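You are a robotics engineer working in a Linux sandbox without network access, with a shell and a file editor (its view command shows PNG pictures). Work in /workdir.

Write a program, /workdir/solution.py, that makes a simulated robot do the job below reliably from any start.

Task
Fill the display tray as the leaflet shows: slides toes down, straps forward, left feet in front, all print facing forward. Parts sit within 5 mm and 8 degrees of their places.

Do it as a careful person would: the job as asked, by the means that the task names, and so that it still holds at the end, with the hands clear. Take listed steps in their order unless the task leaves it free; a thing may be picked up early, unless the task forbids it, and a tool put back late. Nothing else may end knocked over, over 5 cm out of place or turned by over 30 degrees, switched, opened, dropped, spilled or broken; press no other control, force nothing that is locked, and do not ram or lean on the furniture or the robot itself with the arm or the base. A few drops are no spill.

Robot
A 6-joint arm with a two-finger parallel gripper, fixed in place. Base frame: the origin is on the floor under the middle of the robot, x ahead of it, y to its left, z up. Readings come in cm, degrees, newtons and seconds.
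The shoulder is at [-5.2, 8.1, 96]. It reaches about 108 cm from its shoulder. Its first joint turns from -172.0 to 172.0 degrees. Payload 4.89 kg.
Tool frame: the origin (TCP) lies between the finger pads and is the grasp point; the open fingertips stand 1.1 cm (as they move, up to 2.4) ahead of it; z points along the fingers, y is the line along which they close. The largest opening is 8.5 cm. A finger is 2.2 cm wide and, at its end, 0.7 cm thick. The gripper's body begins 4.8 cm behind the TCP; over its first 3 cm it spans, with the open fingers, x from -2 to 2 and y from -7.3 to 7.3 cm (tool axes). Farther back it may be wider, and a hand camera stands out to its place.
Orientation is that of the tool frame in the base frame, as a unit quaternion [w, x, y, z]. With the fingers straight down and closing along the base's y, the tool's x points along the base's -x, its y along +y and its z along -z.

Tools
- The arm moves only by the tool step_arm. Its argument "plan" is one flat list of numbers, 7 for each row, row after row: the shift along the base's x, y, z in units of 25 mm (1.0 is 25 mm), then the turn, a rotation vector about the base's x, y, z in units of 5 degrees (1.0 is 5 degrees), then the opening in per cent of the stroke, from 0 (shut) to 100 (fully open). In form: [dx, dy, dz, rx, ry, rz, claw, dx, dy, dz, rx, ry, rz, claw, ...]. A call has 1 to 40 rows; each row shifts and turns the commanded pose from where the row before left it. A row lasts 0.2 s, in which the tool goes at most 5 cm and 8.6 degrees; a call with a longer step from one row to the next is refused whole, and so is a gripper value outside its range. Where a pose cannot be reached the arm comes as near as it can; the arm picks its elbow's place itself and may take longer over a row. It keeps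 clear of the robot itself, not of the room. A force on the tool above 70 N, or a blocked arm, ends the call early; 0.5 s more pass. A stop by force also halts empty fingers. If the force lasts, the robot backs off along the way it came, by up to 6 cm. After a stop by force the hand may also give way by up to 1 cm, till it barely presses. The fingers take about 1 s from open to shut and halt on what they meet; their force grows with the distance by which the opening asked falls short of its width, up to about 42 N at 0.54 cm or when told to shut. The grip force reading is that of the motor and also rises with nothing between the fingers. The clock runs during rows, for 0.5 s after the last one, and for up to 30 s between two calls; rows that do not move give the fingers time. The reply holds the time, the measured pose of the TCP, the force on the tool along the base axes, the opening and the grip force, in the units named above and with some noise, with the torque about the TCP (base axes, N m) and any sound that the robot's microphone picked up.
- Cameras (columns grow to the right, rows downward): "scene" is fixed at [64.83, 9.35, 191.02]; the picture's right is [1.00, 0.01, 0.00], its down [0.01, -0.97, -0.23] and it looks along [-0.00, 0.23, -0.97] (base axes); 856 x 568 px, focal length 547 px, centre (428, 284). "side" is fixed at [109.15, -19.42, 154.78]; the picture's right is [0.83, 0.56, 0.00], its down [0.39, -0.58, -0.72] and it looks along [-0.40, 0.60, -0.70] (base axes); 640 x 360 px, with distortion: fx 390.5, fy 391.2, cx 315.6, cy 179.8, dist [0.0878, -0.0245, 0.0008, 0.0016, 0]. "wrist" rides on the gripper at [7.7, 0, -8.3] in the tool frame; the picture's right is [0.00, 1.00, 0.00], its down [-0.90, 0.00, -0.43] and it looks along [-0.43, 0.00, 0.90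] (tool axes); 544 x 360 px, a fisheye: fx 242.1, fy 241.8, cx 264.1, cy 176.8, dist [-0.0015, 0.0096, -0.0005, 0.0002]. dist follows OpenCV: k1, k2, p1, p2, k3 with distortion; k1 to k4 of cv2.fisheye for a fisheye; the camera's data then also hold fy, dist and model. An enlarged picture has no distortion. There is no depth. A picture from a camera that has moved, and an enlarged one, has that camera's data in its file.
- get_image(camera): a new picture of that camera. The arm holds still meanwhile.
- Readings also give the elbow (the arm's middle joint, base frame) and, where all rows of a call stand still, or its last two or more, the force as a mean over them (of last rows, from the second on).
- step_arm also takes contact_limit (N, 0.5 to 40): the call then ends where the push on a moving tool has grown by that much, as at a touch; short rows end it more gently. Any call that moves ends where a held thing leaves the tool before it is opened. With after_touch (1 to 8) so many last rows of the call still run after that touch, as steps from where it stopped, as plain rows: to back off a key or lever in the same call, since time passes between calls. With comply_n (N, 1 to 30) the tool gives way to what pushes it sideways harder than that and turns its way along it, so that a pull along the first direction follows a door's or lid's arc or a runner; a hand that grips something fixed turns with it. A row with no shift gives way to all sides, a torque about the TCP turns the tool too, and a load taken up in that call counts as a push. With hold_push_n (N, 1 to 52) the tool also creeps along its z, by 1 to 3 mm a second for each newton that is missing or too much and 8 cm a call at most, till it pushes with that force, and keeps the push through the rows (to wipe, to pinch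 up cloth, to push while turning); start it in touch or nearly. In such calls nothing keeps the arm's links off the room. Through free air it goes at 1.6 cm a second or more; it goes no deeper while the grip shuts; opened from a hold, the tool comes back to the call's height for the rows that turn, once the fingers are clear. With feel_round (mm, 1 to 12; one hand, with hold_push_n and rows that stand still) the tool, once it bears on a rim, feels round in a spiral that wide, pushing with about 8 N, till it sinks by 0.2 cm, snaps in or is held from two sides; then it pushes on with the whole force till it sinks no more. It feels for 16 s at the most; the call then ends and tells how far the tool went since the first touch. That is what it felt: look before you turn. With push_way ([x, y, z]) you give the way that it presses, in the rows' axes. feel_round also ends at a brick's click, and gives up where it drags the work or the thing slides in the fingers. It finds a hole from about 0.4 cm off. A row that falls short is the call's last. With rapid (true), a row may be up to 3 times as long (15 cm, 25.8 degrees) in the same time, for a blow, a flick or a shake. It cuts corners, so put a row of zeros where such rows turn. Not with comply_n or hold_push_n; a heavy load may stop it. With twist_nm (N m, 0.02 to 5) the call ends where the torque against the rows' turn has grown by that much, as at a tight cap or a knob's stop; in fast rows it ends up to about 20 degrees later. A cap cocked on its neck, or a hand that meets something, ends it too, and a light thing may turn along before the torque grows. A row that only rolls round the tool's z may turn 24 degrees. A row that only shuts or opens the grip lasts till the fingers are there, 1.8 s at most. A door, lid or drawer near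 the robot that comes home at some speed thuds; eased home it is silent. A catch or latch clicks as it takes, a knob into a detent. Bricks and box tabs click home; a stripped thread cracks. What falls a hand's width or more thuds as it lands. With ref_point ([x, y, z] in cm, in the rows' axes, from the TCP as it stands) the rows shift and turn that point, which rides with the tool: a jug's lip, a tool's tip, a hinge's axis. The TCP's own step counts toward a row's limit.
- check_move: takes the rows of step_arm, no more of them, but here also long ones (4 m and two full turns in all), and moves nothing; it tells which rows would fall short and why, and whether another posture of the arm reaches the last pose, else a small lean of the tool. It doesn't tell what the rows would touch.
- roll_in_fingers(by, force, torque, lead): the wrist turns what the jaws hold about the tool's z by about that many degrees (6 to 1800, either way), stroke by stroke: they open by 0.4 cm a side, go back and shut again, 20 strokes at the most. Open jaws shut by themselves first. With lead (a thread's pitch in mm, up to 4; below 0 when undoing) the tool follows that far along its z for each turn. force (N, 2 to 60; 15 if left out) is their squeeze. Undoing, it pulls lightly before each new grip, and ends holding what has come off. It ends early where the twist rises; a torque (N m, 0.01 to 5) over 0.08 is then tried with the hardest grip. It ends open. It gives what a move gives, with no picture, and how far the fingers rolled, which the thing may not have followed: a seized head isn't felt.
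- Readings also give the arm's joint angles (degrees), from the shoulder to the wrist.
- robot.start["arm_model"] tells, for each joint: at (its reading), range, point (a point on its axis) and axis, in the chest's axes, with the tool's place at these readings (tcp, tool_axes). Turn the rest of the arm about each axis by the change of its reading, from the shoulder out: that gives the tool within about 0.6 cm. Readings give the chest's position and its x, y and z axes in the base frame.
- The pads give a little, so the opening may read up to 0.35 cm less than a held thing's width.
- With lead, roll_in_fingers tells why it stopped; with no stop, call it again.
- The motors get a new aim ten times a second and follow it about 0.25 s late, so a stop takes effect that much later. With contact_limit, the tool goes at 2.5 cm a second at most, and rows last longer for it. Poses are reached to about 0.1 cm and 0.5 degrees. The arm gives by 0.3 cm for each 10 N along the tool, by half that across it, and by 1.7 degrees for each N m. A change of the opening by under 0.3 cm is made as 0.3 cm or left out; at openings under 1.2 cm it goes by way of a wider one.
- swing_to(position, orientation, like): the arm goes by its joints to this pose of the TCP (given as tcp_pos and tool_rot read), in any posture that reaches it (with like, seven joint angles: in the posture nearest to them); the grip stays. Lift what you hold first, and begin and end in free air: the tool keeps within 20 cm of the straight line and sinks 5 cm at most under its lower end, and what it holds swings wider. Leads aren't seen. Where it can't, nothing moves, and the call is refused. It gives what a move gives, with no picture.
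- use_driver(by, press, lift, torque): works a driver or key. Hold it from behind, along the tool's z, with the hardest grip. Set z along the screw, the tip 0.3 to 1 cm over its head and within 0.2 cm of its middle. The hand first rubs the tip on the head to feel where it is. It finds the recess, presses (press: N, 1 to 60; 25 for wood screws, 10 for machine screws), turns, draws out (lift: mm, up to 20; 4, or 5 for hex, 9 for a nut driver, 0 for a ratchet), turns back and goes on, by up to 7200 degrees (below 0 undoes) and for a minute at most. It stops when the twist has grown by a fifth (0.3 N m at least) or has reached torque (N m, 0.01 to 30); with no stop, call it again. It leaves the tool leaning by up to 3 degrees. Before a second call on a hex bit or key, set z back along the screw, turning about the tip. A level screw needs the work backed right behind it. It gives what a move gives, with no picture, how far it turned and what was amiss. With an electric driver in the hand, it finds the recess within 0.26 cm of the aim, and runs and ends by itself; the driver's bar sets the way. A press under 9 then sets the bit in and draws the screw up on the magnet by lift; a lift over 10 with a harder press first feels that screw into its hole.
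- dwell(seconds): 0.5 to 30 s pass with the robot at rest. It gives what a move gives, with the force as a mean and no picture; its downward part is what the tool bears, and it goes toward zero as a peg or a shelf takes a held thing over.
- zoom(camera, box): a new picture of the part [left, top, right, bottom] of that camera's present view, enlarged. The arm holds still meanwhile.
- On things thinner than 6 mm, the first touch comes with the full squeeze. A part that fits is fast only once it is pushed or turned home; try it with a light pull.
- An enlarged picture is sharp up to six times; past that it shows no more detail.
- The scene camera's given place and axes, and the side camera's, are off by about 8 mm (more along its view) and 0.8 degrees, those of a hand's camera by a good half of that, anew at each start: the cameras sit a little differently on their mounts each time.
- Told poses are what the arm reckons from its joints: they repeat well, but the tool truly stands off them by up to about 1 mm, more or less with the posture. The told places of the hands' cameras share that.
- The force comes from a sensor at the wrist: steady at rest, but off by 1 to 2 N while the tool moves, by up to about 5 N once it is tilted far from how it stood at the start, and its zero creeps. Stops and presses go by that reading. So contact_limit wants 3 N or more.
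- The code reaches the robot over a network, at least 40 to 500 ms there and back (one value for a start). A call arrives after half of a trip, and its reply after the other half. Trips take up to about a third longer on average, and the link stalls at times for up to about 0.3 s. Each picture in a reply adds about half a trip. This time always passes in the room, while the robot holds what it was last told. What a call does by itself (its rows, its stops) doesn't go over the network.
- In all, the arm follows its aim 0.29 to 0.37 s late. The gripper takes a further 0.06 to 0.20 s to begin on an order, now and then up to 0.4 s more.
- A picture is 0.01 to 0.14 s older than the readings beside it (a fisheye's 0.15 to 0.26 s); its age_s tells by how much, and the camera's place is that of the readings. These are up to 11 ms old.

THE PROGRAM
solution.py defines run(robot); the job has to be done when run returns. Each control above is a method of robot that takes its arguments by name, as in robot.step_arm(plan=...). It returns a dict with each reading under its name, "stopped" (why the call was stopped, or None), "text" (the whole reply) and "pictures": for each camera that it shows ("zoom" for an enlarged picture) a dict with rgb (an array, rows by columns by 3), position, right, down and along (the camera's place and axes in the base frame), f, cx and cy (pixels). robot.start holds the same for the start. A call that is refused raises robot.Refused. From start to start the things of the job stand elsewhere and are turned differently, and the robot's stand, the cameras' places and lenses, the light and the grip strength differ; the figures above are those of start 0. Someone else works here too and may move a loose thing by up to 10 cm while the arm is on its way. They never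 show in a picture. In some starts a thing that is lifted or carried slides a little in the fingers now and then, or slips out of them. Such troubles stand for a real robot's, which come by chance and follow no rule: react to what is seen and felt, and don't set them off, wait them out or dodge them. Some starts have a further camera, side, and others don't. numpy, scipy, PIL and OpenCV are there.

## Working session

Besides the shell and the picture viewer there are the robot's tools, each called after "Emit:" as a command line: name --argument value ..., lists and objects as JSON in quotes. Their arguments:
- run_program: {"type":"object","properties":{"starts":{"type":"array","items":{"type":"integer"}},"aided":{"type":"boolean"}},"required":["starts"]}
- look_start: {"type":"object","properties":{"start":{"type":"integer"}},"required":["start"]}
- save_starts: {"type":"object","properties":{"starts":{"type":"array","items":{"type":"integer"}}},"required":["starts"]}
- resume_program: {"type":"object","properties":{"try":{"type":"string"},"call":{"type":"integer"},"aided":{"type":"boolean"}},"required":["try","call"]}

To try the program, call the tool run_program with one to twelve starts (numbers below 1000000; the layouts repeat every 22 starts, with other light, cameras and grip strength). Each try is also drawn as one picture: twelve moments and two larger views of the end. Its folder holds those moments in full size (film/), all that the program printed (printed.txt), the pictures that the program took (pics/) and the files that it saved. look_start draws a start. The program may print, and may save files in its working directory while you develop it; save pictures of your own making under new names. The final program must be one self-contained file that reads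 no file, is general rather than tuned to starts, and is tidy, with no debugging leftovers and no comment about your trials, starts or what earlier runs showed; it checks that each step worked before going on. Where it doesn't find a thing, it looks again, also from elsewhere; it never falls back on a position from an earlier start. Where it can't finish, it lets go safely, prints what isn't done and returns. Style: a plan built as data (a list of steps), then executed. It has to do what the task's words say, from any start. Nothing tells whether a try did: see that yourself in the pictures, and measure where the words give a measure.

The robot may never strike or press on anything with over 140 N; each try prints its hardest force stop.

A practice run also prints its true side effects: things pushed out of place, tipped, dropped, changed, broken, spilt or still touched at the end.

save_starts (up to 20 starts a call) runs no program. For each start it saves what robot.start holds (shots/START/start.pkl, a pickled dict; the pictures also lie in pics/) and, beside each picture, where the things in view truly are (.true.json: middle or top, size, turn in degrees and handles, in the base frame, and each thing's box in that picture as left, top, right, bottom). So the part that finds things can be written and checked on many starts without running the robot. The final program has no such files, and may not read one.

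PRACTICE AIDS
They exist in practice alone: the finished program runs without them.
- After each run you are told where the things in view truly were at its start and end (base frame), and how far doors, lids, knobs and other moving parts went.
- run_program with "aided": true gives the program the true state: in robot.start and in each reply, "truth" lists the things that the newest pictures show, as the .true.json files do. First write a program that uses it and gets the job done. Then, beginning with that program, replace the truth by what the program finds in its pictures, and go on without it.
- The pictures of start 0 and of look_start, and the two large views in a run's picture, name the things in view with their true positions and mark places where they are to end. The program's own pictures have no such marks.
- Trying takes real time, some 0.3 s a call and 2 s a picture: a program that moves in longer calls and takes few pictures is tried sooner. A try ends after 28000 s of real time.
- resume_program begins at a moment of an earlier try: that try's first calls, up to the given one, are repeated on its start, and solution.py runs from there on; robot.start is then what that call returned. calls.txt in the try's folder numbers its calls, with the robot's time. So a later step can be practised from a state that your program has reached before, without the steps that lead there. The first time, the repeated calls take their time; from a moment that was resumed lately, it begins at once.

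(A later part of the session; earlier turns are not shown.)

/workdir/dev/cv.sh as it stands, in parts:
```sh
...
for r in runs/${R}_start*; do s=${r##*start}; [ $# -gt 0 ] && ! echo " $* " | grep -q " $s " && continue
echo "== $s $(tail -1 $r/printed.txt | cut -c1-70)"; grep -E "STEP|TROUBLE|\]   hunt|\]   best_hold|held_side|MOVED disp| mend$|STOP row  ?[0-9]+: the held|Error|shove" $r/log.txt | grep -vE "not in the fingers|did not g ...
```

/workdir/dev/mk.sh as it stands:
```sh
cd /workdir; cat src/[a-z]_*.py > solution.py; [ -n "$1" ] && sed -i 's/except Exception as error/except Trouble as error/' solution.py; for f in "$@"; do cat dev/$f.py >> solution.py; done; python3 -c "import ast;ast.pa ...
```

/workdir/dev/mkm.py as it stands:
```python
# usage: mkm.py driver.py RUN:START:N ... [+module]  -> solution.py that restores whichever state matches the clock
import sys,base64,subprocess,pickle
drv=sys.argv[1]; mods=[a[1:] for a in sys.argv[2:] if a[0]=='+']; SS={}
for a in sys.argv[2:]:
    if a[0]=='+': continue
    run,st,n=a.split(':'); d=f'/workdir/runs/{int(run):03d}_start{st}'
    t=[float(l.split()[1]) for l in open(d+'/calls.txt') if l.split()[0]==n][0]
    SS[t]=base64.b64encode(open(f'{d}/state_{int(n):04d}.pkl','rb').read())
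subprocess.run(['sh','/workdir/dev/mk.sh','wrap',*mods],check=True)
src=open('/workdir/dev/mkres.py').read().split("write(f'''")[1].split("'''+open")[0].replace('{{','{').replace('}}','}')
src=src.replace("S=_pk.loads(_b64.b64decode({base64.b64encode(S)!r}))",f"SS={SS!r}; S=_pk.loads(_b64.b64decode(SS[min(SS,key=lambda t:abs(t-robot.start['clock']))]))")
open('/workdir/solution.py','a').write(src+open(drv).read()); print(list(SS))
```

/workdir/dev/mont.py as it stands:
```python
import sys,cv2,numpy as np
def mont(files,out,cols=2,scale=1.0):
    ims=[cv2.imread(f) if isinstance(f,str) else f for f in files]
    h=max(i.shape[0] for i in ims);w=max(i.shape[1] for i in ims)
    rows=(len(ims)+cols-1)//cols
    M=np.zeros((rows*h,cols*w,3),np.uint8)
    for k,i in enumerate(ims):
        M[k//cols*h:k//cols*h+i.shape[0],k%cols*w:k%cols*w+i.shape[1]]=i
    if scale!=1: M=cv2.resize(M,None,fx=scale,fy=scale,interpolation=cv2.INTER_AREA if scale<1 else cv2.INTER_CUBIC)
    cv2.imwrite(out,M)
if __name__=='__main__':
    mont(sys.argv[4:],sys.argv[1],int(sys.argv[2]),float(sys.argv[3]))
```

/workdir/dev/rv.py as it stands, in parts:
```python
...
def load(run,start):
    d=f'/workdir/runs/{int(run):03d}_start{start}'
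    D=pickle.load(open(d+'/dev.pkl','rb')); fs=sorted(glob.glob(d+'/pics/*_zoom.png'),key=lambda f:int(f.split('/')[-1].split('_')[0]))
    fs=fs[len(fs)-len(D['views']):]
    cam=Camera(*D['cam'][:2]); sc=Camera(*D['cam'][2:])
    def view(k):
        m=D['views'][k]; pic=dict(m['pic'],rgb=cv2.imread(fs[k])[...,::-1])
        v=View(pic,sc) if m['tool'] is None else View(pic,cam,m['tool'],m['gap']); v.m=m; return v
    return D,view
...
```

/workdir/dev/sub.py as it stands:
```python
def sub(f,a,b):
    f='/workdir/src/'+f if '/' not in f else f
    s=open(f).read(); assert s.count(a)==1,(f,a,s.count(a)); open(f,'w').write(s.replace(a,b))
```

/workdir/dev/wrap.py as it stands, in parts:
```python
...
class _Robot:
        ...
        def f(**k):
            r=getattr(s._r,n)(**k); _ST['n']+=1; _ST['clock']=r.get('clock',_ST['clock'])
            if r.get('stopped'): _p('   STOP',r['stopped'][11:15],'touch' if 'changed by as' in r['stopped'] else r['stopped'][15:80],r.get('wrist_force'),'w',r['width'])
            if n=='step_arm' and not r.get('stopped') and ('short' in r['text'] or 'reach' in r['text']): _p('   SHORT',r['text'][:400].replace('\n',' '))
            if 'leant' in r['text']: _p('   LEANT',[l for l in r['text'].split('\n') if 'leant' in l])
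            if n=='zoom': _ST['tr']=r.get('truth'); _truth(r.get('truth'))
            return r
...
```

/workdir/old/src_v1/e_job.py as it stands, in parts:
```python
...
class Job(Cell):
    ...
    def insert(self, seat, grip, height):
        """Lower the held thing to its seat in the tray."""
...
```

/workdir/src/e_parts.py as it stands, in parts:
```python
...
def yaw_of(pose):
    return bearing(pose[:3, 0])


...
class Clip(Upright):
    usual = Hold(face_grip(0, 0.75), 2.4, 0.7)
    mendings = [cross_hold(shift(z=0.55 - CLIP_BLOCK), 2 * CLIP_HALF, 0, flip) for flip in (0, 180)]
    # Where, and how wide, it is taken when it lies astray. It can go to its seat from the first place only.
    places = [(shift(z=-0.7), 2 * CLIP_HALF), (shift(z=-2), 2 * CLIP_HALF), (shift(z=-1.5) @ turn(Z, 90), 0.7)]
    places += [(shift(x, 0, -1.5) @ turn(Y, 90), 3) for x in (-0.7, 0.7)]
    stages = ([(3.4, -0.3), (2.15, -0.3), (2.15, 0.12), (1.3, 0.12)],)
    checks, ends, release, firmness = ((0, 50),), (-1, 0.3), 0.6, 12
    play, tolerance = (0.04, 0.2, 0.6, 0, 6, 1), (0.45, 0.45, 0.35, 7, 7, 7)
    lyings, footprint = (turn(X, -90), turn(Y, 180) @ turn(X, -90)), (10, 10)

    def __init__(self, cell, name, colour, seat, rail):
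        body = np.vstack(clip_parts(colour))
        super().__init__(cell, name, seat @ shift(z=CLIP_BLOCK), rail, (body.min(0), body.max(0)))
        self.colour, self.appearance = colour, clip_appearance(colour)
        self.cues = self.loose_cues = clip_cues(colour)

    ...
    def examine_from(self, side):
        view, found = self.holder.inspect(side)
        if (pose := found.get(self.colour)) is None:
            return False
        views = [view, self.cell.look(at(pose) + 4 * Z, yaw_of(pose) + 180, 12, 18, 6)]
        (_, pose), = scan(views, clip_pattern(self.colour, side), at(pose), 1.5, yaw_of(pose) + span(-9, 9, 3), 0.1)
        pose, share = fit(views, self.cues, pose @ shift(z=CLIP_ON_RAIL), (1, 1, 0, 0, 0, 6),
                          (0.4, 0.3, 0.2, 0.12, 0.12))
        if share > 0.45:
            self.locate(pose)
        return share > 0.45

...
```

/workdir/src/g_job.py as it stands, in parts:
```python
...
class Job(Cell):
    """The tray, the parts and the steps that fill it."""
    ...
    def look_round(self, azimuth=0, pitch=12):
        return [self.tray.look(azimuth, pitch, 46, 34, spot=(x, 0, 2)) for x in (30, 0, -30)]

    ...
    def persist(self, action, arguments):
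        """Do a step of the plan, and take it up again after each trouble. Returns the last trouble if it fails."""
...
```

View /workdir/v/a.png

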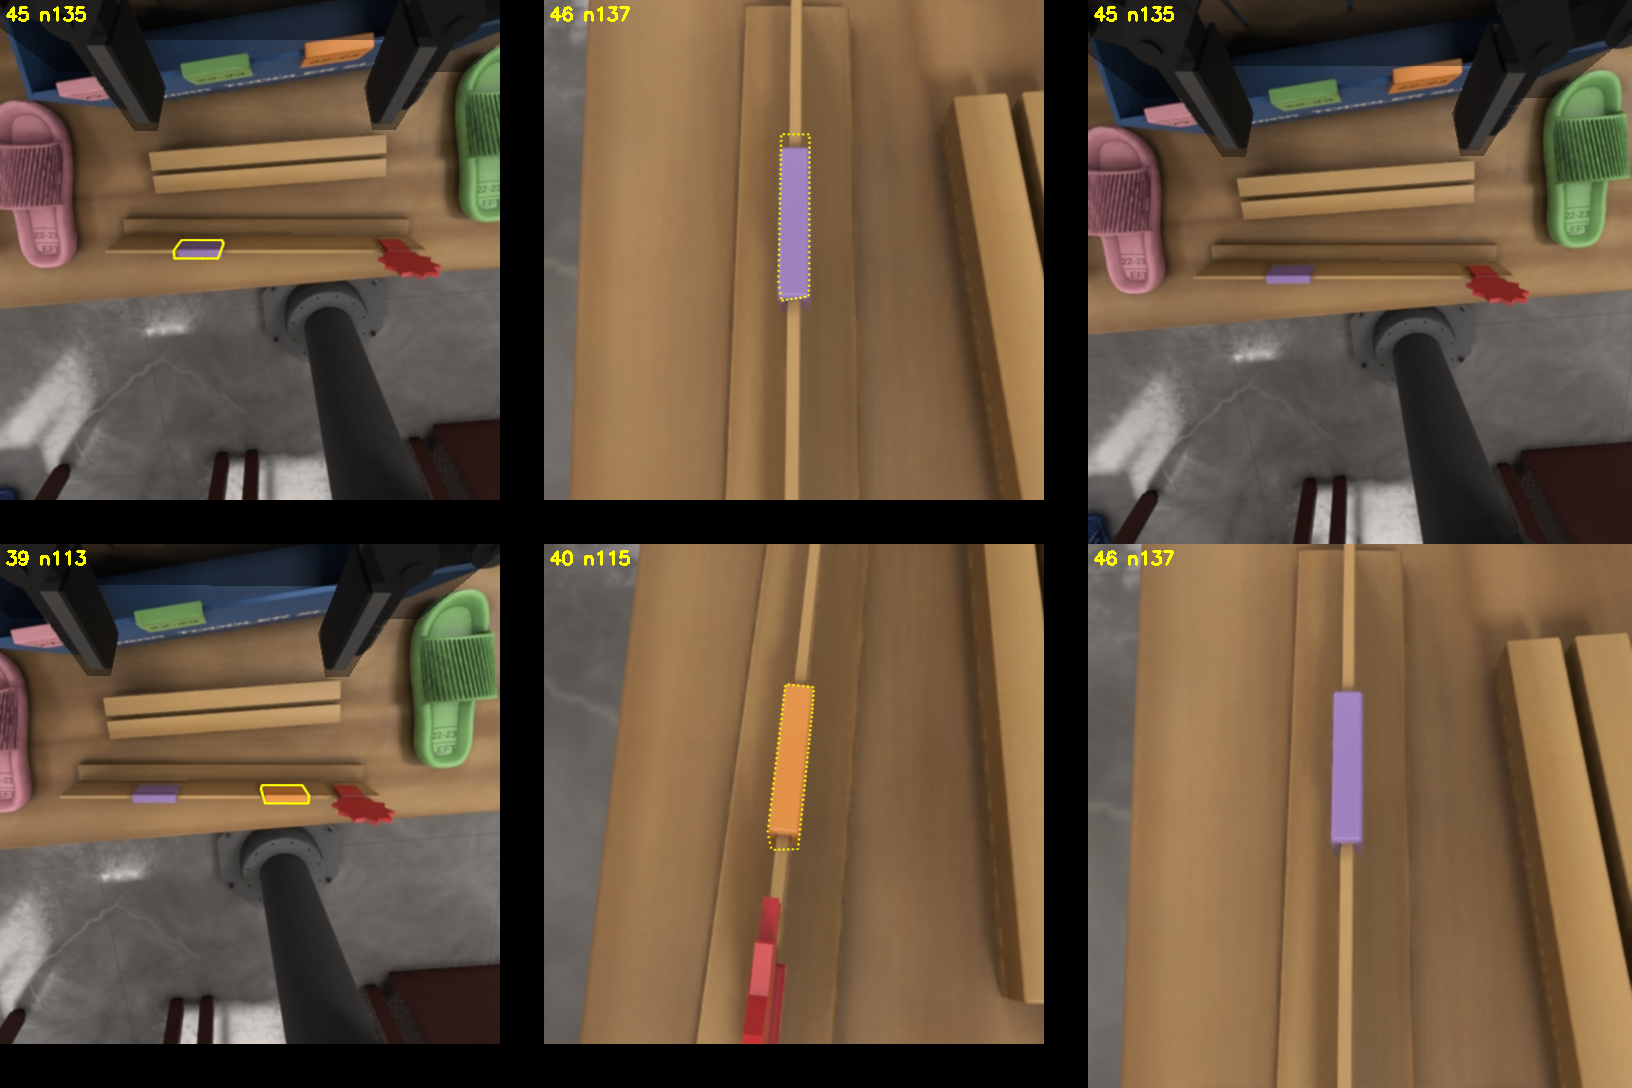

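```bash
cd /workdir && python3 - <<'E'
exec(open('/workdir/dev/sub.py').read())
sub('e_parts.py','yaw_of(pose) + 180, 12, 18, 6)','yaw_of(pose) + 180, 2, 18, 6)')
sub('e_parts.py','(0.45, 0.45, 0.35, 7, 7, 7)','(0.36, 0.45, 0.35, 7, 7, 7)')
E
cat > dev/d_far.py <<'E'

def drive(j):
    p=j.parts['green right slide']
    j.overview=j.look_round()
    print(p.name,j.persist(Job.install,[p.name]))
E
python3 dev/mkm.py dev/d_far.py 59:180:171
```

```text
[391.1]
```

Emit:
resume_program --try "059_start180" --call 171 --aided true

```text
start 180: the program ran to its end; ended at 552 s after 61 calls; force stops 0; side effects: none; picture: runs/061_start180/film.png
truly, at the start (base frame, cm): display tray middle [46.2, 66.6, 79.6], turned -45.0 degrees; long divider middle [40.4, 58.8, 79.2], turned -45.0 degrees; short divider middle [73.5, 39.1, 79.2], turned 25.0 degrees; short divider middle [74.9, 35.9, 79.2], turned 25.0 degrees; short divider middle [76.4, 32.7, 79.2], turned 25.0 degrees; pink left-foot toddler slide middle [25.1, 72.9, 76.4], turned -39.0 degrees; pink right-foot toddler slide middle [69.6, 48.5, 76.4], turned 126.0 degrees; pink size clip middle [34.6, 54.3, 77.1], turned -43.0 degrees; green left-foot toddler slide middle [49.6, 41.3, 76.4], turned -46.0 degrees; green right-foot toddler slide middle [33.0, 93.3, 76.4], turned -49.0 degrees; green size clip middle [26.5, 61.7, 77.1], turned -43.0 degrees; orange left-foot toddler slide middle [17.3, 95.4, 76.4], turned 131.0 degrees; orange right-foot toddler slide middle [63.1, 55.9, 76.4], turned -48.0 degrees; orange size clip middle [38.6, 50.5, 77.1], turned -43.0 degrees; purple left-foot toddler slide middle [56.2, 35.8, 76.4], turned 142.0 degrees; purple right-foot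 toddler slide middle [18.1, 79.3, 76.4], turned -53.0 degrees
truly, at the end (base frame, cm): display tray middle [46.2, 66.6, 79.6], turned -45.0 degrees; long divider middle [45.9, 66.4, 79.1], turned -44.0 degrees; short divider middle [41.1, 71.2, 79.1], turned 45.0 degrees; short divider middle [45.9, 66.4, 79.1], turned 45.0 degrees; short divider middle [50.8, 61.7, 79.1], turned 45.0 degrees; pink left-foot toddler slide middle [25.1, 72.9, 76.4], turned -39.0 degrees; pink right-foot toddler slide middle [69.6, 48.5, 76.4], turned 126.0 degrees; pink size clip middle [34.6, 54.3, 77.1], turned -43.0 degrees; green left-foot toddler slide middle [49.6, 41.3, 76.4], turned -46.0 degrees; green right-foot toddler slide middle [45.5, 70.7, 81.8], turned 135.0 degrees; green size clip middle [26.5, 61.7, 77.1], turned -43.0 degrees; orange left-foot toddler slide middle [17.3, 95.4, 76.4], turned 131.0 degrees; orange right-foot toddler slide middle [63.1, 55.9, 76.4], turned -48.0 degrees; orange size clip middle [38.6, 50.5, 77.1], turned -43.0 degrees; purple left-foot toddler slide middle [56.2, 35.8, 76.4], turned 142.0 degrees; purple right-foot toddler slide middle [18.1, 79.3, 76.4], turned -53.0 degrees
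green right slide None
```

```bash
cd /workdir && cat > dev/fin.py <<'E'
# usage: fin.py RUN : the front view of each try's last look over the tray
import glob,sys,cv2,numpy as np
sys.path.insert(0,'/workdir/dev')
from mont import mont
out=[]
for d in sorted(glob.glob(f'/workdir/runs/{int(sys.argv[1]):03d}_start*')):
    if 'filled' not in open(d+'/printed.txt').read(): continue
    fs=sorted(glob.glob(d+'/pics/*_zoom.png'),key=lambda f:int(f.split('/')[-1].split('_')[0]))
    im=cv2.imread(fs[-2])[::-1,::-1].copy(); h,w=im.shape[:2]; im=cv2.resize(im[:int(h*.85),int(w*.08):int(w*.92)],(400,400),interpolation=cv2.INTER_AREA)
    cv2.putText(im,d.split('start')[1],(5,390),0,0.7,(0,255,255),2); out.append(im)
mont(out,'/workdir/v/a.png',int(np.ceil(len(out)/3)) if len(out)>8 else 4)
E
python3 dev/fin.py 58
```

```text
(no output)
```

View /workdir/v/a.png

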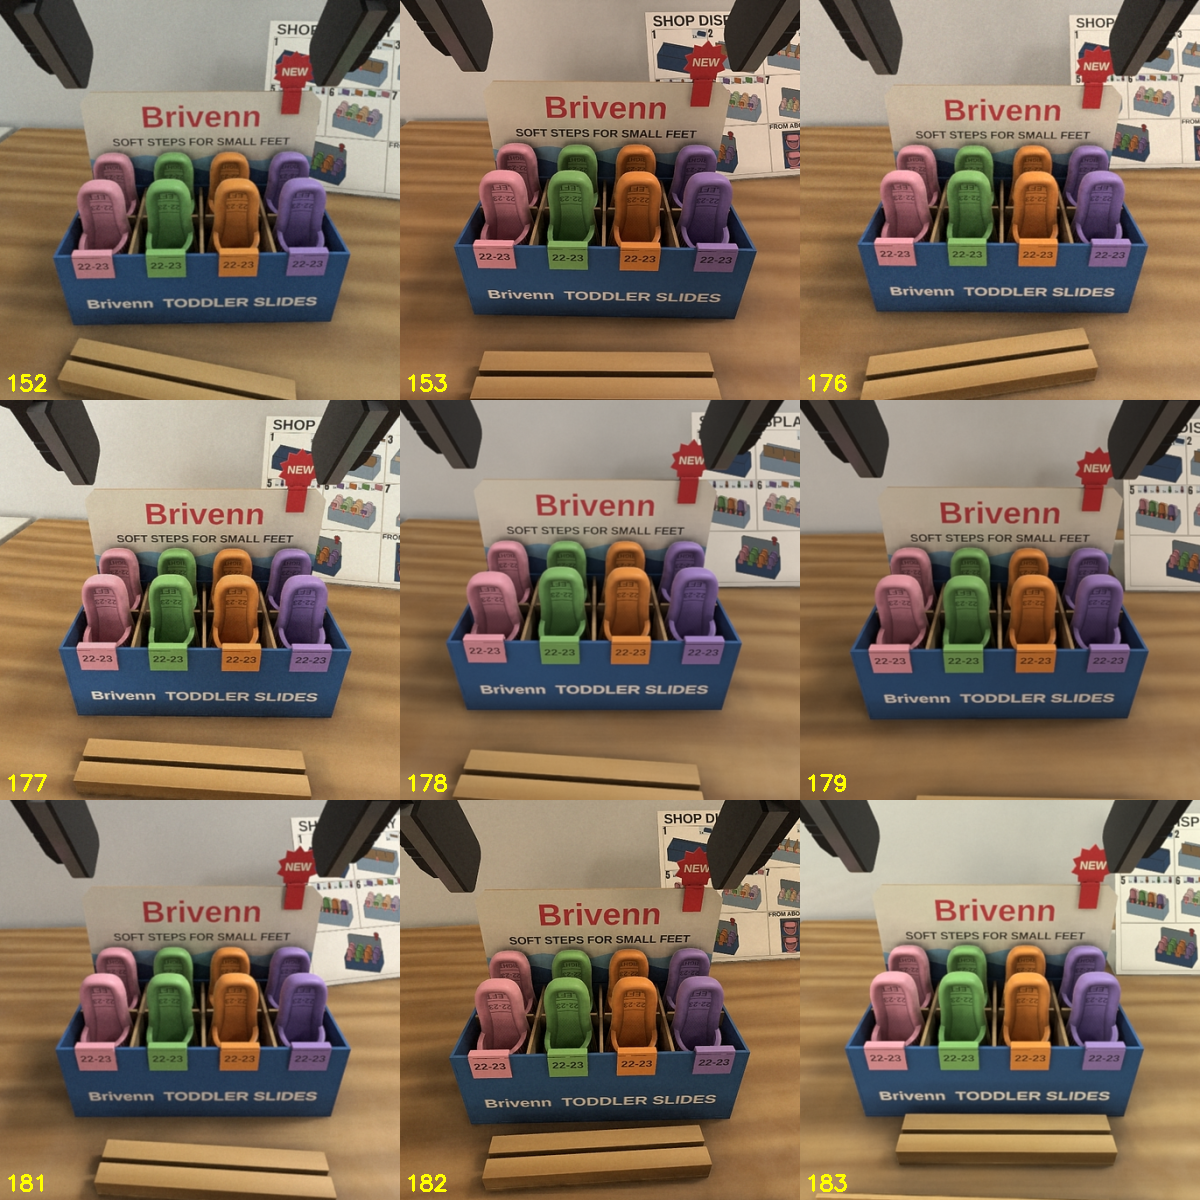

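```bash
cd /workdir && cp -r src old/src_v15 && sh dev/mk.sh wrap
```

```text
(no output)
```

Emit:
run_program --starts '[184,185,186,187,188,189,190,191,192,193,196,197]' --aided true

```text
start 184: the program ran to its end; ended at 1194 s after 511 calls; force stops 0; side effects: none; picture: runs/062_start184/film.png
truly, at the start (base frame, cm): display tray middle [42.6, 63.0, 79.6], turned -56.0 degrees; long divider middle [34.6, 52.7, 79.2], turned -41.0 degrees; short divider middle [76.1, 39.2, 79.2], turned 25.0 degrees; short divider middle [77.6, 36.1, 79.2], turned 25.0 degrees; short divider middle [79.1, 32.9, 79.2], turned 25.0 degrees; pink left-foot toddler slide middle [18.2, 66.6, 76.4], turned -41.0 degrees; pink right-foot toddler slide middle [66.9, 44.5, 76.4], turned 141.0 degrees; pink size clip middle [28.7, 49.2, 77.1], turned -48.0 degrees; green left-foot toddler slide middle [48.0, 39.1, 76.4], turned -49.0 degrees; green right-foot toddler slide middle [35.1, 87.3, 76.4], turned -57.0 degrees; green size clip middle [21.4, 57.4, 77.1], turned -48.0 degrees; orange left-foot toddler slide middle [11.4, 91.1, 76.4], turned 146.0 degrees; orange right-foot toddler slide middle [62.6, 53.5, 76.4], turned -45.0 degrees; orange size clip middle [32.3, 45.1, 77.1], turned -48.0 degrees; purple left-foot toddler slide middle [55.1, 28.7, 76.4], turned 147.0 degrees; purple right-foot toddler slide middle [16.5, 78.0, 76.4], turned -48.0 degrees
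truly, at the end (base frame, cm): display tray middle [43.7, 63.9, 79.6], turned -57.0 degrees; long divider middle [43.4, 63.8, 79.1], turned -57.0 degrees; short divider middle [39.8, 69.5, 79.1], turned 33.0 degrees; short divider middle [43.4, 63.8, 79.1], turned 33.0 degrees; short divider middle [47.1, 58.0, 79.1], turned 32.0 degrees; pink left-foot toddler slide middle [35.8, 71.0, 81.9], turned 123.0 degrees; pink right-foot toddler slide middle [40.5, 73.8, 81.9], turned 123.0 degrees; pink size clip middle [33.3, 69.1, 83.0], turned -57.0 degrees; green left-foot toddler slide middle [39.3, 65.4, 81.9], turned 123.0 degrees; green right-foot toddler slide middle [44.1, 68.1, 81.9], turned 123.0 degrees; green size clip middle [36.9, 63.5, 83.0], turned -57.0 degrees; orange left-foot toddler slide middle [43.0, 59.6, 81.9], turned 122.0 degrees; orange right-foot toddler slide middle [47.9, 62.3, 81.9], turned 123.0 degrees; orange size clip middle [40.6, 57.8, 83.0], turned -57.0 degrees; purple left-foot toddler slide middle [46.7, 53.7, 81.9], turned 123.0 degrees; purple right-foot toddler slide middle [51.5, 56.6, 81.9], turned 123.0 degrees
The tray is filled.

start 185: the program ran to its end; ended at 1210 s after 518 calls; force stops 0; side effects: none; picture: runs/062_start185/film.png
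truly, at the start (base frame, cm): display tray middle [57.5, 55.3, 79.6], turned -40.0 degrees; long divider middle [46.5, 46.9, 79.2], turned -38.0 degrees; short divider middle [76.3, 18.9, 79.2], turned 17.0 degrees; short divider middle [77.4, 15.6, 79.2], turned 17.0 degrees; short divider middle [78.4, 12.2, 79.2], turned 17.0 degrees; pink left-foot toddler slide middle [33.0, 60.5, 76.4], turned -51.0 degrees; pink right-foot toddler slide middle [81.4, 36.9, 76.4], turned 126.0 degrees; pink size clip middle [41.7, 41.4, 77.1], turned -45.0 degrees; green left-foot toddler slide middle [61.7, 31.6, 76.4], turned -48.0 degrees; green right-foot toddler slide middle [52.3, 84.0, 76.4], turned -28.0 degrees; green size clip middle [33.9, 49.2, 77.1], turned -45.0 degrees; orange left-foot toddler slide middle [28.0, 85.6, 76.4], turned 148.0 degrees; orange right-foot toddler slide middle [74.3, 45.2, 76.4], turned -43.0 degrees; orange size clip middle [45.6, 37.5, 77.1], turned -45.0 degrees; purple left-foot toddler slide middle [67.9, 25.5, 76.4], turned 139.0 degrees; purple right-foot toddler slide middle [32.4, 72.6, 76.4], turned -41.0 degrees
truly, at the end (base frame, cm): display tray middle [57.9, 55.9, 79.6], turned -40.0 degrees; long divider middle [57.8, 55.6, 79.1], turned -40.0 degrees; short divider middle [52.6, 60.0, 79.1], turned 50.0 degrees; short divider middle [57.7, 55.6, 79.1], turned 50.0 degrees; short divider middle [63.0, 51.2, 79.1], turned 49.0 degrees; pink left-foot toddler slide middle [48.3, 60.3, 81.9], turned 140.0 degrees; pink right-foot toddler slide middle [52.1, 64.3, 81.9], turned 140.0 degrees; pink size clip middle [46.4, 57.9, 83.0], turned -40.0 degrees; green left-foot toddler slide middle [53.4, 56.0, 81.9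], turned 140.0 degrees; green right-foot toddler slide middle [57.3, 59.9, 81.9], turned 140.0 degrees; green size clip middle [51.6, 53.5, 83.0], turned -40.0 degrees; orange left-foot toddler slide middle [58.7, 51.5, 81.9], turned 140.0 degrees; orange right-foot toddler slide middle [62.4, 55.6, 81.9], turned 140.0 degrees; orange size clip middle [56.6, 49.2, 83.0], turned -40.0 degrees; purple left-foot toddler slide middle [63.9, 47.0, 81.9], turned 140.0 degrees; purple right-foot toddler slide middle [67.6, 51.2, 81.9], turned 140.0 degrees
The tray is filled.

start 186: the program ran to its end; ended at 1179 s after 521 calls; force stops 0; side effects: none; picture: runs/062_start186/film.png
truly, at the start (base frame, cm): display tray middle [47.3, 68.4, 79.6], turned -44.0 degrees; long divider middle [37.5, 58.7, 79.2], turned -42.0 degrees; short divider middle [72.6, 36.1, 79.2], turned 44.0 degrees; short divider middle [75.1, 33.5, 79.2], turned 44.0 degrees; short divider middle [77.5, 31.0, 79.2], turned 44.0 degrees; pink left-foot toddler slide middle [22.7, 72.1, 76.4], turned -47.0 degrees; pink right-foot toddler slide middle [72.3, 48.8, 76.4], turned 152.0 degrees; pink size clip middle [32.5, 50.7, 77.1], turned -48.0 degrees; green left-foot toddler slide middle [50.9, 42.4, 76.4], turned -49.0 degrees; green right-foot toddler slide middle [34.5, 90.3, 76.4], turned -5.0 degrees; green size clip middle [25.1, 58.8, 77.1], turned -48.0 degrees; orange left-foot toddler slide middle [18.2, 94.0, 76.4], turned 132.0 degrees; orange right-foot toddler slide middle [63.9, 56.5, 76.4], turned -37.0 degrees; orange size clip middle [36.2, 46.6, 77.1], turned -48.0 degrees; purple left-foot toddler slide middle [60.6, 35.0, 76.4], turned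 131.0 degrees; purple right-foot toddler slide middle [17.2, 78.1, 76.4], turned -49.0 degrees
truly, at the end (base frame, cm): display tray middle [47.8, 69.0, 79.6], turned -45.0 degrees; long divider middle [47.6, 68.7, 79.1], turned -45.0 degrees; short divider middle [42.8, 73.6, 79.1], turned 45.0 degrees; short divider middle [47.6, 68.7, 79.1], turned 45.0 degrees; short divider middle [52.4, 63.9, 79.1], turned 45.0 degrees; pink left-foot toddler slide middle [38.5, 74.2, 81.9], turned 135.0 degrees; pink right-foot toddler slide middle [42.6, 78.0, 81.9], turned 135.0 degrees; pink size clip middle [36.3, 72.1, 83.0], turned -45.0 degrees; green left-foot toddler slide middle [43.4, 69.4, 81.9], turned 135.0 degrees; green right-foot toddler slide middle [47.5, 73.1, 81.9], turned 135.0 degrees; green size clip middle [41.1, 67.3, 83.0], turned -45.0 degrees; orange left-foot toddler slide middle [48.0, 64.6, 81.8], turned 135.0 degrees; orange right-foot toddler slide middle [52.0, 68.5, 81.9], turned 135.0 degrees; orange size clip middle [46.1, 62.3, 83.0], turned -45.0 degrees; purple left-foot toddler slide middle [52.7, 59.9, 81.9], turned 133.0 degrees; purple right-foot toddler slide middle [56.9, 63.6, 81.9], turned 135.0 degrees
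The tray is filled.

start 187: the program ran to its end; ended at 1288 s after 542 calls; force stops 1, the hardest at 70 N; side effects: none; picture: runs/062_start187/film.png
truly, at the start (base frame, cm): display tray middle [52.3, 56.8, 79.6], turned -46.0 degrees; long divider middle [44.5, 48.5, 79.2], turned -48.0 degrees; short divider middle [75.3, 24.8, 79.2], turned 70.0 degrees; short divider middle [78.6, 23.7, 79.2], turned 70.0 degrees; short divider middle [81.8, 22.5, 79.2], turned 70.0 degrees; pink left-foot toddler slide middle [31.3, 64.4, 76.4], turned -44.0 degrees; pink right-foot toddler slide middle [78.6, 40.5, 76.4], turned 134.0 degrees; pink size clip middle [37.7, 45.1, 77.1], turned -42.0 degrees; green left-foot toddler slide middle [56.3, 33.8, 76.4], turned -46.0 degrees; green right-foot toddler slide middle [42.5, 83.6, 76.4], turned -71.0 degrees; green size clip middle [29.4, 52.4, 77.1], turned -42.0 degrees; orange left-foot toddler slide middle [31.1, 92.1, 76.4], turned 145.0 degrees; orange right-foot toddler slide middle [71.9, 47.6, 76.4], turned -51.0 degrees; orange size clip middle [41.8, 41.4, 77.1], turned -42.0 degrees; purple left-foot toddler slide middle [62.9, 27.3, 76.4], turned 145.0 degrees; purple right-foot toddler slide middle [23.2, 70.2, 76.4], turned -50.0 degrees
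truly, at the end (base frame, cm): display tray middle [53.2, 57.6, 79.6], turned -44.0 degrees; long divider middle [53.0, 57.4, 79.1], turned -44.0 degrees; short divider middle [48.1, 62.1, 79.1], turned 45.0 degrees; short divider middle [53.0, 57.4, 79.1], turned 46.0 degrees; short divider middle [57.8, 52.7, 79.1], turned 46.0 degrees; pink left-foot toddler slide middle [44.0, 62.6, 81.9], turned 136.0 degrees; pink right-foot toddler slide middle [48.0, 66.5, 81.9], turned 136.0 degrees; pink size clip middle [41.9, 60.4, 83.0], turned -44.0 degrees; green left-foot toddler slide middle [48.8, 57.9, 81.9], turned 136.0 degrees; green right-foot toddler slide middle [52.7, 61.8, 81.9], turned 136.0 degrees; green size clip middle [46.7, 55.7, 83.0], turned -44.0 degrees; orange left-foot toddler slide middle [53.6, 53.1, 81.9], turned 135.0 degrees; orange right-foot toddler slide middle [57.6, 57.1, 81.9], turned 136.0 degrees; orange size clip middle [51.4, 51.1, 83.0], turned -44.0 degrees; purple left-foot toddler slide middle [58.4, 48.5, 81.9], turned 136.0 degrees; purple right-foot toddler slide middle [62.5, 52.3, 81.9], turned 136.0 degrees
The tray is filled.

start 188: the program ran to its end; ended at 1108 s after 498 calls; force stops 0; side effects: none; picture: runs/062_start188/film.png
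truly, at the start (base frame, cm): display tray middle [44.4, 64.8, 79.6], turned -44.0 degrees; long divider middle [37.5, 56.9, 79.2], turned -43.0 degrees; short divider middle [69.0, 34.1, 79.2], turned 43.0 degrees; short divider middle [71.4, 31.5, 79.2], turned 43.0 degrees; short divider middle [73.8, 28.9, 79.2], turned 43.0 degrees; pink left-foot toddler slide middle [22.3, 71.0, 76.4], turned -42.0 degrees; pink right-foot toddler slide middle [72.9, 47.8, 76.4], turned 135.0 degrees; pink size clip middle [31.6, 52.6, 77.1], turned -47.0 degrees; green left-foot toddler slide middle [50.0, 43.1, 76.4], turned -44.0 degrees; green right-foot toddler slide middle [28.6, 90.2, 76.4], turned -40.0 degrees; green size clip middle [24.1, 60.6, 77.1], turned -47.0 degrees; orange left-foot toddler slide middle [17.2, 95.5, 76.4], turned 119.0 degrees; orange right-foot toddler slide middle [63.9, 55.9, 76.4], turned -53.0 degrees; orange size clip middle [35.3, 48.5, 77.1], turned -47.0 degrees; purple left-foot toddler slide middle [56.6, 36.0, 76.4], turned 130.0 degrees; purple right-foot toddler slide middle [16.1, 76.7, 76.4], turned -42.0 degrees
truly, at the end (base frame, cm): display tray middle [44.9, 65.3, 79.6], turned -44.0 degrees; long divider middle [44.6, 65.1, 79.1], turned -44.0 degrees; short divider middle [39.8, 69.8, 79.1], turned 45.0 degrees; short divider middle [44.6, 65.1, 79.1], turned 45.0 degrees; short divider middle [49.5, 60.3, 79.1], turned 46.0 degrees; pink left-foot toddler slide middle [35.5, 70.4, 81.9], turned 136.0 degrees; pink right-foot toddler slide middle [39.5, 74.3, 81.9], turned 136.0 degrees; pink size clip middle [33.5, 68.2, 83.0], turned -44.0 degrees; green left-foot toddler slide middle [40.3, 65.7, 81.8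], turned 136.0 degrees; green right-foot toddler slide middle [44.4, 69.3, 81.8], turned 136.0 degrees; green size clip middle [38.3, 63.4, 83.0], turned -44.0 degrees; orange left-foot toddler slide middle [45.1, 61.0, 81.9], turned 135.0 degrees; orange right-foot toddler slide middle [49.1, 64.9, 81.9], turned 136.0 degrees; orange size clip middle [43.1, 58.7, 83.0], turned -44.0 degrees; purple left-foot toddler slide middle [50.0, 56.0, 81.8], turned 136.0 degrees; purple right-foot toddler slide middle [54.0, 59.9, 81.9], turned 135.0 degrees
The tray is filled.

start 189: the program ran to its end; ended at 1179 s after 517 calls; force stops 0; side effects: none; picture: runs/062_start189/film.png
truly, at the start (base frame, cm): display tray middle [56.4, 57.2, 79.6], turned -48.0 degrees; long divider middle [47.3, 48.5, 79.2], turned -32.0 degrees; short divider middle [74.7, 21.8, 79.2], turned 40.0 degrees; short divider middle [77.0, 19.2, 79.2], turned 40.0 degrees; short divider middle [79.2, 16.5, 79.2], turned 40.0 degrees; pink left-foot toddler slide middle [32.5, 60.5, 76.4], turned -49.0 degrees; pink right-foot toddler slide middle [85.6, 38.8, 76.4], turned 124.0 degrees; pink size clip middle [41.4, 41.8, 77.1], turned -50.0 degrees; green left-foot toddler slide middle [61.6, 33.2, 76.4], turned -56.0 degrees; green right-foot toddler slide middle [40.1, 77.0, 76.4], turned -45.0 degrees; green size clip middle [34.4, 50.3, 77.1], turned -50.0 degrees; orange left-foot toddler slide middle [33.7, 85.8, 76.4], turned 144.0 degrees; orange right-foot toddler slide middle [73.3, 46.2, 76.4], turned -41.0 degrees; orange size clip middle [44.9, 37.6, 77.1], turned -50.0 degrees; purple left-foot toddler slide middle [66.5, 24.9, 76.4], turned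 137.0 degrees; purple right-foot toddler slide middle [26.7, 66.5, 76.4], turned -47.0 degrees
truly, at the end (base frame, cm): display tray middle [56.8, 57.5, 79.6], turned -48.0 degrees; long divider middle [56.5, 57.3, 79.1], turned -48.0 degrees; short divider middle [52.0, 62.4, 79.1], turned 41.0 degrees; short divider middle [56.5, 57.3, 79.1], turned 42.0 degrees; short divider middle [61.0, 52.3, 79.1], turned 42.0 degrees; pink left-foot toddler slide middle [47.9, 63.1, 81.9], turned 132.0 degrees; pink right-foot toddler slide middle [52.1, 66.8, 81.9], turned 132.0 degrees; pink size clip middle [45.6, 61.2, 83.0], turned -48.0 degrees; green left-foot toddler slide middle [52.5, 58.0, 81.9], turned 132.0 degrees; green right-foot toddler slide middle [56.6, 61.7, 81.9], turned 132.0 degrees; green size clip middle [50.1, 56.0, 83.0], turned -48.0 degrees; orange left-foot toddler slide middle [56.8, 52.8, 81.9], turned 132.0 degrees; orange right-foot toddler slide middle [61.0, 56.8, 81.9], turned 132.0 degrees; orange size clip middle [54.7, 50.9, 83.0], turned -48.0 degrees; purple left-foot toddler slide middle [61.4, 48.0, 81.9], turned 132.0 degrees; purple right-foot toddler slide middle [65.5, 51.5, 81.9], turned 129.0 degrees
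The tray is filled.

start 190: the program ran to its end; ended at 1229 s after 533 calls; force stops 0; side effects: none; picture: runs/062_start190/film.png
truly, at the start (base frame, cm): display tray middle [58.2, 64.6, 79.6], turned -45.0 degrees; long divider middle [49.6, 55.3, 79.2], turned -36.0 degrees; short divider middle [85.2, 34.4, 79.2], turned 18.0 degrees; short divider middle [86.3, 31.1, 79.2], turned 18.0 degrees; short divider middle [87.4, 27.8, 79.2], turned 18.0 degrees; pink left-foot toddler slide middle [33.0, 69.3, 76.4], turned -43.0 degrees; pink right-foot toddler slide middle [81.3, 47.2, 76.4], turned 135.0 degrees; pink size clip middle [42.0, 49.7, 77.1], turned -46.0 degrees; green left-foot toddler slide middle [60.9, 38.5, 76.4], turned -54.0 degrees; green right-foot toddler slide middle [44.5, 91.7, 76.4], turned -55.0 degrees; green size clip middle [34.5, 57.7, 77.1], turned -46.0 degrees; orange left-foot toddler slide middle [31.2, 93.1, 76.4], turned 143.0 degrees; orange right-foot toddler slide middle [75.9, 52.6, 76.4], turned -44.0 degrees; orange size clip middle [45.8, 45.7, 77.1], turned -46.0 degrees; purple left-foot toddler slide middle [66.8, 31.4, 76.4], turned 139.0 degrees; purple right-foot toddler slide middle [25.3, 73.6, 76.4], turned -49.0 degrees
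truly, at the end (base frame, cm): display tray middle [56.7, 62.8, 79.6], turned -44.0 degrees; long divider middle [56.5, 62.6, 79.1], turned -44.0 degrees; short divider middle [51.6, 67.3, 79.1], turned 46.0 degrees; short divider middle [56.5, 62.6, 79.1], turned 45.0 degrees; short divider middle [61.4, 57.8, 79.1], turned 46.0 degrees; pink left-foot toddler slide middle [47.4, 67.8, 81.9], turned 137.0 degrees; pink right-foot toddler slide middle [51.2, 71.8, 81.9], turned 136.0 degrees; pink size clip middle [45.2, 65.7, 83.0], turned -44.0 degrees; green left-foot toddler slide middle [52.3, 63.0, 81.9], turned 136.0 degrees; green right-foot toddler slide middle [56.3, 66.9, 81.9], turned 136.0 degrees; green size clip middle [50.2, 60.9, 83.0], turned -44.0 degrees; orange left-foot toddler slide middle [57.0, 58.4, 81.8], turned 136.0 degrees; orange right-foot toddler slide middle [61.1, 62.3, 81.9], turned 136.0 degrees; orange size clip middle [55.1, 56.1, 83.0], turned -44.0 degrees; purple left-foot toddler slide middle [61.8, 53.7, 81.8], turned 136.0 degrees; purple right-foot toddler slide middle [66.0, 57.5, 81.9], turned 136.0 degrees
The tray is filled.

start 191: the program ran to its end; ended at 1275 s after 577 calls; force stops 0; side effects: none; picture: runs/062_start191/film.png
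truly, at the start (base frame, cm): display tray middle [65.1, 62.0, 79.6], turned -44.0 degrees; long divider middle [55.0, 56.2, 79.2], turned -39.0 degrees; short divider middle [84.1, 30.5, 79.2], turned 33.0 degrees; short divider middle [86.0, 27.6, 79.2], turned 33.0 degrees; short divider middle [87.9, 24.7, 79.2], turned 33.0 degrees; pink left-foot toddler slide middle [40.0, 67.5, 76.4], turned -42.0 degrees; pink right-foot toddler slide middle [89.9, 47.6, 76.4], turned 125.0 degrees; pink size clip middle [48.3, 47.9, 77.1], turned -45.0 degrees; green left-foot toddler slide middle [69.2, 39.8, 76.4], turned -48.0 degrees; green right-foot toddler slide middle [45.7, 85.9, 76.4], turned -36.0 degrees; green size clip middle [40.5, 55.6, 77.1], turned -45.0 degrees; orange left-foot toddler slide middle [28.5, 83.4, 76.4], turned 149.0 degrees; orange right-foot toddler slide middle [81.3, 51.6, 76.4], turned -43.0 degrees; orange size clip middle [52.3, 44.1, 77.1], turned -45.0 degrees; purple left-foot toddler slide middle [73.4, 31.9, 76.4], turned 134.0 degrees; purple right-foot toddler slide middle [33.0, 71.9, 76.4], turned -45.0 degrees
truly, at the end (base frame, cm): display tray middle [60.6, 59.2, 79.6], turned -45.0 degrees; long divider middle [60.4, 59.0, 79.1], turned -45.0 degrees; short divider middle [55.5, 63.8, 79.1], turned 45.0 degrees; short divider middle [60.3, 59.0, 79.1], turned 46.0 degrees; short divider middle [65.2, 54.2, 79.1], turned 45.0 degrees; pink left-foot toddler slide middle [51.3, 64.3, 81.9], turned 135.0 degrees; pink right-foot toddler slide middle [55.2, 68.3, 81.9], turned 135.0 degrees; pink size clip middle [49.3, 62.0, 83.0], turned -45.0 degrees; green left-foot toddler slide middle [56.3, 59.4, 81.9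], turned 135.0 degrees; green right-foot toddler slide middle [60.1, 63.4, 81.9], turned 135.0 degrees; green size clip middle [54.1, 57.3, 83.0], turned -45.0 degrees; orange left-foot toddler slide middle [60.9, 54.9, 81.9], turned 135.0 degrees; orange right-foot toddler slide middle [65.0, 58.6, 81.9], turned 135.0 degrees; orange size clip middle [58.9, 52.5, 83.0], turned -45.0 degrees; purple left-foot toddler slide middle [65.8, 50.1, 81.9], turned 135.0 degrees; purple right-foot toddler slide middle [69.7, 53.9, 81.9], turned 136.0 degrees
The tray is filled.

start 192: the program ran to its end; ended at 1127 s after 497 calls; force stops 0; side effects: none; picture: runs/062_start192/film.png
truly, at the start (base frame, cm): display tray middle [54.8, 52.9, 79.6], turned -48.0 degrees; long divider middle [43.5, 44.4, 79.2], turned -49.0 degrees; short divider middle [72.1, 16.4, 79.2], turned 45.0 degrees; short divider middle [74.5, 13.9, 79.2], turned 45.0 degrees; short divider middle [77.0, 11.5, 79.2], turned 45.0 degrees; pink left-foot toddler slide middle [28.1, 55.9, 76.4], turned -44.0 degrees; pink right-foot toddler slide middle [80.1, 32.2, 76.4], turned 117.0 degrees; pink size clip middle [38.6, 38.5, 77.1], turned -46.0 degrees; green left-foot toddler slide middle [56.8, 26.2, 76.4], turned -45.0 degrees; green right-foot toddler slide middle [47.0, 84.2, 76.4], turned -14.0 degrees; green size clip middle [31.0, 46.5, 77.1], turned -46.0 degrees; orange left-foot toddler slide middle [16.2, 74.3, 76.4], turned 132.0 degrees; orange right-foot toddler slide middle [73.4, 43.4, 76.4], turned -39.0 degrees; orange size clip middle [42.4, 34.6, 77.1], turned -46.0 degrees; purple left-foot toddler slide middle [65.1, 19.6, 76.4], turned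 135.0 degrees; purple right-foot toddler slide middle [23.8, 64.0, 76.4], turned -37.0 degrees
truly, at the end (base frame, cm): display tray middle [55.1, 53.2, 79.6], turned -48.0 degrees; long divider middle [54.9, 53.0, 79.1], turned -48.0 degrees; short divider middle [50.4, 58.0, 79.1], turned 42.0 degrees; short divider middle [54.8, 53.0, 79.1], turned 42.0 degrees; short divider middle [59.4, 47.9, 79.1], turned 42.0 degrees; pink left-foot toddler slide middle [46.1, 58.9, 81.9], turned 132.0 degrees; pink right-foot toddler slide middle [50.3, 62.5, 81.9], turned 132.0 degrees; pink size clip middle [43.9, 56.8, 83.0], turned -48.0 degrees; green left-foot toddler slide middle [50.6, 53.9, 81.9], turned 132.0 degrees; green right-foot toddler slide middle [54.9, 57.4, 81.9], turned 132.0 degrees; green size clip middle [48.4, 51.7, 83.0], turned -48.0 degrees; orange left-foot toddler slide middle [55.1, 48.9, 81.9], turned 132.0 degrees; orange right-foot toddler slide middle [59.3, 52.5, 81.9], turned 132.0 degrees; orange size clip middle [52.9, 46.7, 83.0], turned -48.0 degrees; purple left-foot toddler slide middle [59.8, 43.6, 81.9], turned 131.0 degrees; purple right-foot toddler slide middle [64.0, 47.2, 81.9], turned 132.0 degrees
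The tray is filled.

start 193: the program ran to its end; ended at 1131 s after 509 calls; force stops 0; side effects: none; picture: runs/062_start193/film.png
truly, at the start (base frame, cm): display tray middle [41.9, 63.8, 79.6], turned -41.0 degrees; long divider middle [32.9, 52.5, 79.2], turned -42.0 degrees; short divider middle [68.1, 29.5, 79.2], turned 37.0 degrees; short divider middle [70.2, 26.8, 79.2], turned 37.0 degrees; short divider middle [72.3, 24.0, 79.2], turned 37.0 degrees; pink left-foot toddler slide middle [17.4, 65.9, 76.4], turned -45.0 degrees; pink right-foot toddler slide middle [71.7, 47.1, 76.4], turned 134.0 degrees; pink size clip middle [28.4, 46.5, 77.1], turned -43.0 degrees; green left-foot toddler slide middle [48.3, 39.0, 76.4], turned -45.0 degrees; green right-foot toddler slide middle [29.5, 93.4, 76.4], turned -52.0 degrees; green size clip middle [20.4, 54.1, 77.1], turned -43.0 degrees; orange left-foot toddler slide middle [11.9, 90.1, 76.4], turned 149.0 degrees; orange right-foot toddler slide middle [62.0, 53.3, 76.4], turned -59.0 degrees; orange size clip middle [32.5, 42.8, 77.1], turned -43.0 degrees; purple left-foot toddler slide middle [59.3, 34.9, 76.4], turned 126.0 degrees; purple right-foot toddler slide middle [11.6, 73.0, 76.4], turned -50.0 degrees
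truly, at the end (base frame, cm): display tray middle [42.5, 64.4, 79.6], turned -41.0 degrees; long divider middle [42.3, 64.1, 79.1], turned -41.0 degrees; short divider middle [37.2, 68.6, 79.1], turned 48.0 degrees; short divider middle [42.3, 64.1, 79.1], turned 48.0 degrees; short divider middle [47.4, 59.6, 79.1], turned 48.0 degrees; pink left-foot toddler slide middle [32.9, 69.0, 81.9], turned 139.0 degrees; pink right-foot toddler slide middle [36.6, 73.1, 81.9], turned 139.0 degrees; pink size clip middle [30.9, 66.7, 83.0], turned -41.0 degrees; green left-foot toddler slide middle [38.0, 64.5, 81.9], turned 139.0 degrees; green right-foot toddler slide middle [41.8, 68.6, 81.9], turned 139.0 degrees; green size clip middle [35.9, 62.3, 83.0], turned -41.0 degrees; orange left-foot toddler slide middle [42.9, 60.2, 81.9], turned 139.0 degrees; orange right-foot toddler slide middle [46.6, 64.3, 81.9], turned 138.0 degrees; orange size clip middle [41.1, 57.7, 83.0], turned -41.0 degrees; purple left-foot toddler slide middle [48.1, 55.7, 81.9], turned 139.0 degrees; purple right-foot toddler slide middle [51.9, 59.7, 81.9], turned 138.0 degrees
The tray is filled.

start 196: the program ran to its end; ended at 1168 s after 518 calls; force stops 0; side effects: none; picture: runs/062_start196/film.png
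truly, at the start (base frame, cm): display tray middle [60.2, 52.9, 79.6], turned -41.0 degrees; long divider middle [50.7, 45.5, 79.2], turned -52.0 degrees; short divider middle [79.8, 17.8, 79.2], turned 67.0 degrees; short divider middle [83.1, 16.4, 79.2], turned 67.0 degrees; short divider middle [86.3, 15.1, 79.2], turned 67.0 degrees; pink left-foot toddler slide middle [37.3, 58.2, 76.4], turned -46.0 degrees; pink right-foot toddler slide middle [84.4, 35.6, 76.4], turned 129.0 degrees; pink size clip middle [46.5, 40.3, 77.1], turned -46.0 degrees; green left-foot toddler slide middle [65.0, 29.2, 76.4], turned -39.0 degrees; green right-foot toddler slide middle [50.5, 73.4, 76.4], turned -60.0 degrees; green size clip middle [38.9, 48.3, 77.1], turned -46.0 degrees; orange left-foot toddler slide middle [37.4, 86.2, 76.4], turned 121.0 degrees; orange right-foot toddler slide middle [77.4, 41.7, 76.4], turned -41.0 degrees; orange size clip middle [50.3, 36.3, 77.1], turned -46.0 degrees; purple left-foot toddler slide middle [71.7, 23.0, 76.4], turned 141.0 degrees; purple right-foot toddler slide middle [30.2, 62.9, 76.4], turned -41.0 degrees
truly, at the end (base frame, cm): display tray middle [60.7, 53.5, 79.6], turned -42.0 degrees; long divider middle [60.5, 53.3, 79.1], turned -42.0 degrees; short divider middle [55.4, 57.8, 79.1], turned 48.0 degrees; short divider middle [60.4, 53.3, 79.1], turned 47.0 degrees; short divider middle [65.5, 48.7, 79.1], turned 49.0 degrees; pink left-foot toddler slide middle [51.1, 58.3, 81.9], turned 138.0 degrees; pink right-foot toddler slide middle [54.8, 62.4, 81.9], turned 138.0 degrees; pink size clip middle [49.1, 56.0, 83.0], turned -42.0 degrees; green left-foot toddler slide middle [56.1, 53.8, 81.9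], turned 138.0 degrees; green right-foot toddler slide middle [60.2, 57.5, 81.9], turned 138.0 degrees; green size clip middle [54.2, 51.4, 83.0], turned -42.0 degrees; orange left-foot toddler slide middle [61.1, 49.2, 81.9], turned 138.0 degrees; orange right-foot toddler slide middle [64.9, 53.3, 81.9], turned 138.0 degrees; orange size clip middle [59.3, 46.7, 83.0], turned -42.0 degrees; purple left-foot toddler slide middle [66.2, 44.7, 81.9], turned 138.0 degrees; purple right-foot toddler slide middle [70.0, 48.7, 81.9], turned 138.0 degrees
The tray is filled.

start 197: the program ran to its end; ended at 1340 s after 540 calls; force stops 0; side effects: none; picture: runs/062_start197/film.png
truly, at the start (base frame, cm): display tray middle [47.7, 54.9, 79.6], turned -46.0 degrees; long divider middle [38.8, 47.3, 79.2], turned -46.0 degrees; short divider middle [63.8, 16.1, 79.2], turned 51.0 degrees; short divider middle [66.5, 13.9, 79.2], turned 51.0 degrees; short divider middle [69.2, 11.7, 79.2], turned 51.0 degrees; pink left-foot toddler slide middle [25.0, 59.9, 76.4], turned -39.0 degrees; pink right-foot toddler slide middle [76.1, 37.3, 76.4], turned 147.0 degrees; pink size clip middle [35.3, 42.6, 77.1], turned -46.0 degrees; green left-foot toddler slide middle [54.8, 34.8, 76.4], turned -46.0 degrees; green right-foot toddler slide middle [39.1, 86.0, 76.4], turned -44.0 degrees; green size clip middle [27.7, 50.5, 77.1], turned -46.0 degrees; orange left-foot toddler slide middle [15.7, 81.5, 76.4], turned 130.0 degrees; orange right-foot toddler slide middle [69.2, 45.3, 76.4], turned -45.0 degrees; orange size clip middle [39.1, 38.6, 77.1], turned -46.0 degrees; purple left-foot toddler slide middle [57.6, 25.7, 76.4], turned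 139.0 degrees; purple right-foot toddler slide middle [23.1, 72.0, 76.4], turned -45.0 degrees
truly, at the end (base frame, cm): display tray middle [48.3, 55.6, 79.6], turned -46.0 degrees; long divider middle [48.2, 55.3, 79.1], turned -46.0 degrees; short divider middle [43.4, 60.2, 79.1], turned 44.0 degrees; short divider middle [48.2, 55.3, 79.1], turned 43.0 degrees; short divider middle [52.9, 50.4, 79.1], turned 43.0 degrees; pink left-foot toddler slide middle [39.2, 60.9, 81.9], turned 134.0 degrees; pink right-foot toddler slide middle [43.4, 64.6, 81.9], turned 134.0 degrees; pink size clip middle [37.1, 58.7, 83.0], turned -46.0 degrees; green left-foot toddler slide middle [43.7, 56.2, 81.9], turned 134.0 degrees; green right-foot toddler slide middle [48.1, 59.7, 81.9], turned 134.0 degrees; green size clip middle [41.8, 53.8, 83.0], turned -46.0 degrees; orange left-foot toddler slide middle [48.5, 51.0, 81.8], turned 134.0 degrees; orange right-foot toddler slide middle [52.5, 54.9, 81.9], turned 133.0 degrees; orange size clip middle [46.4, 49.0, 83.0], turned -46.0 degrees; purple left-foot toddler slide middle [53.3, 46.2, 81.9], turned 134.0 degrees; purple right-foot toddler slide middle [57.3, 49.9, 81.9], turned 134.0 degrees
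The tray is filled.
```

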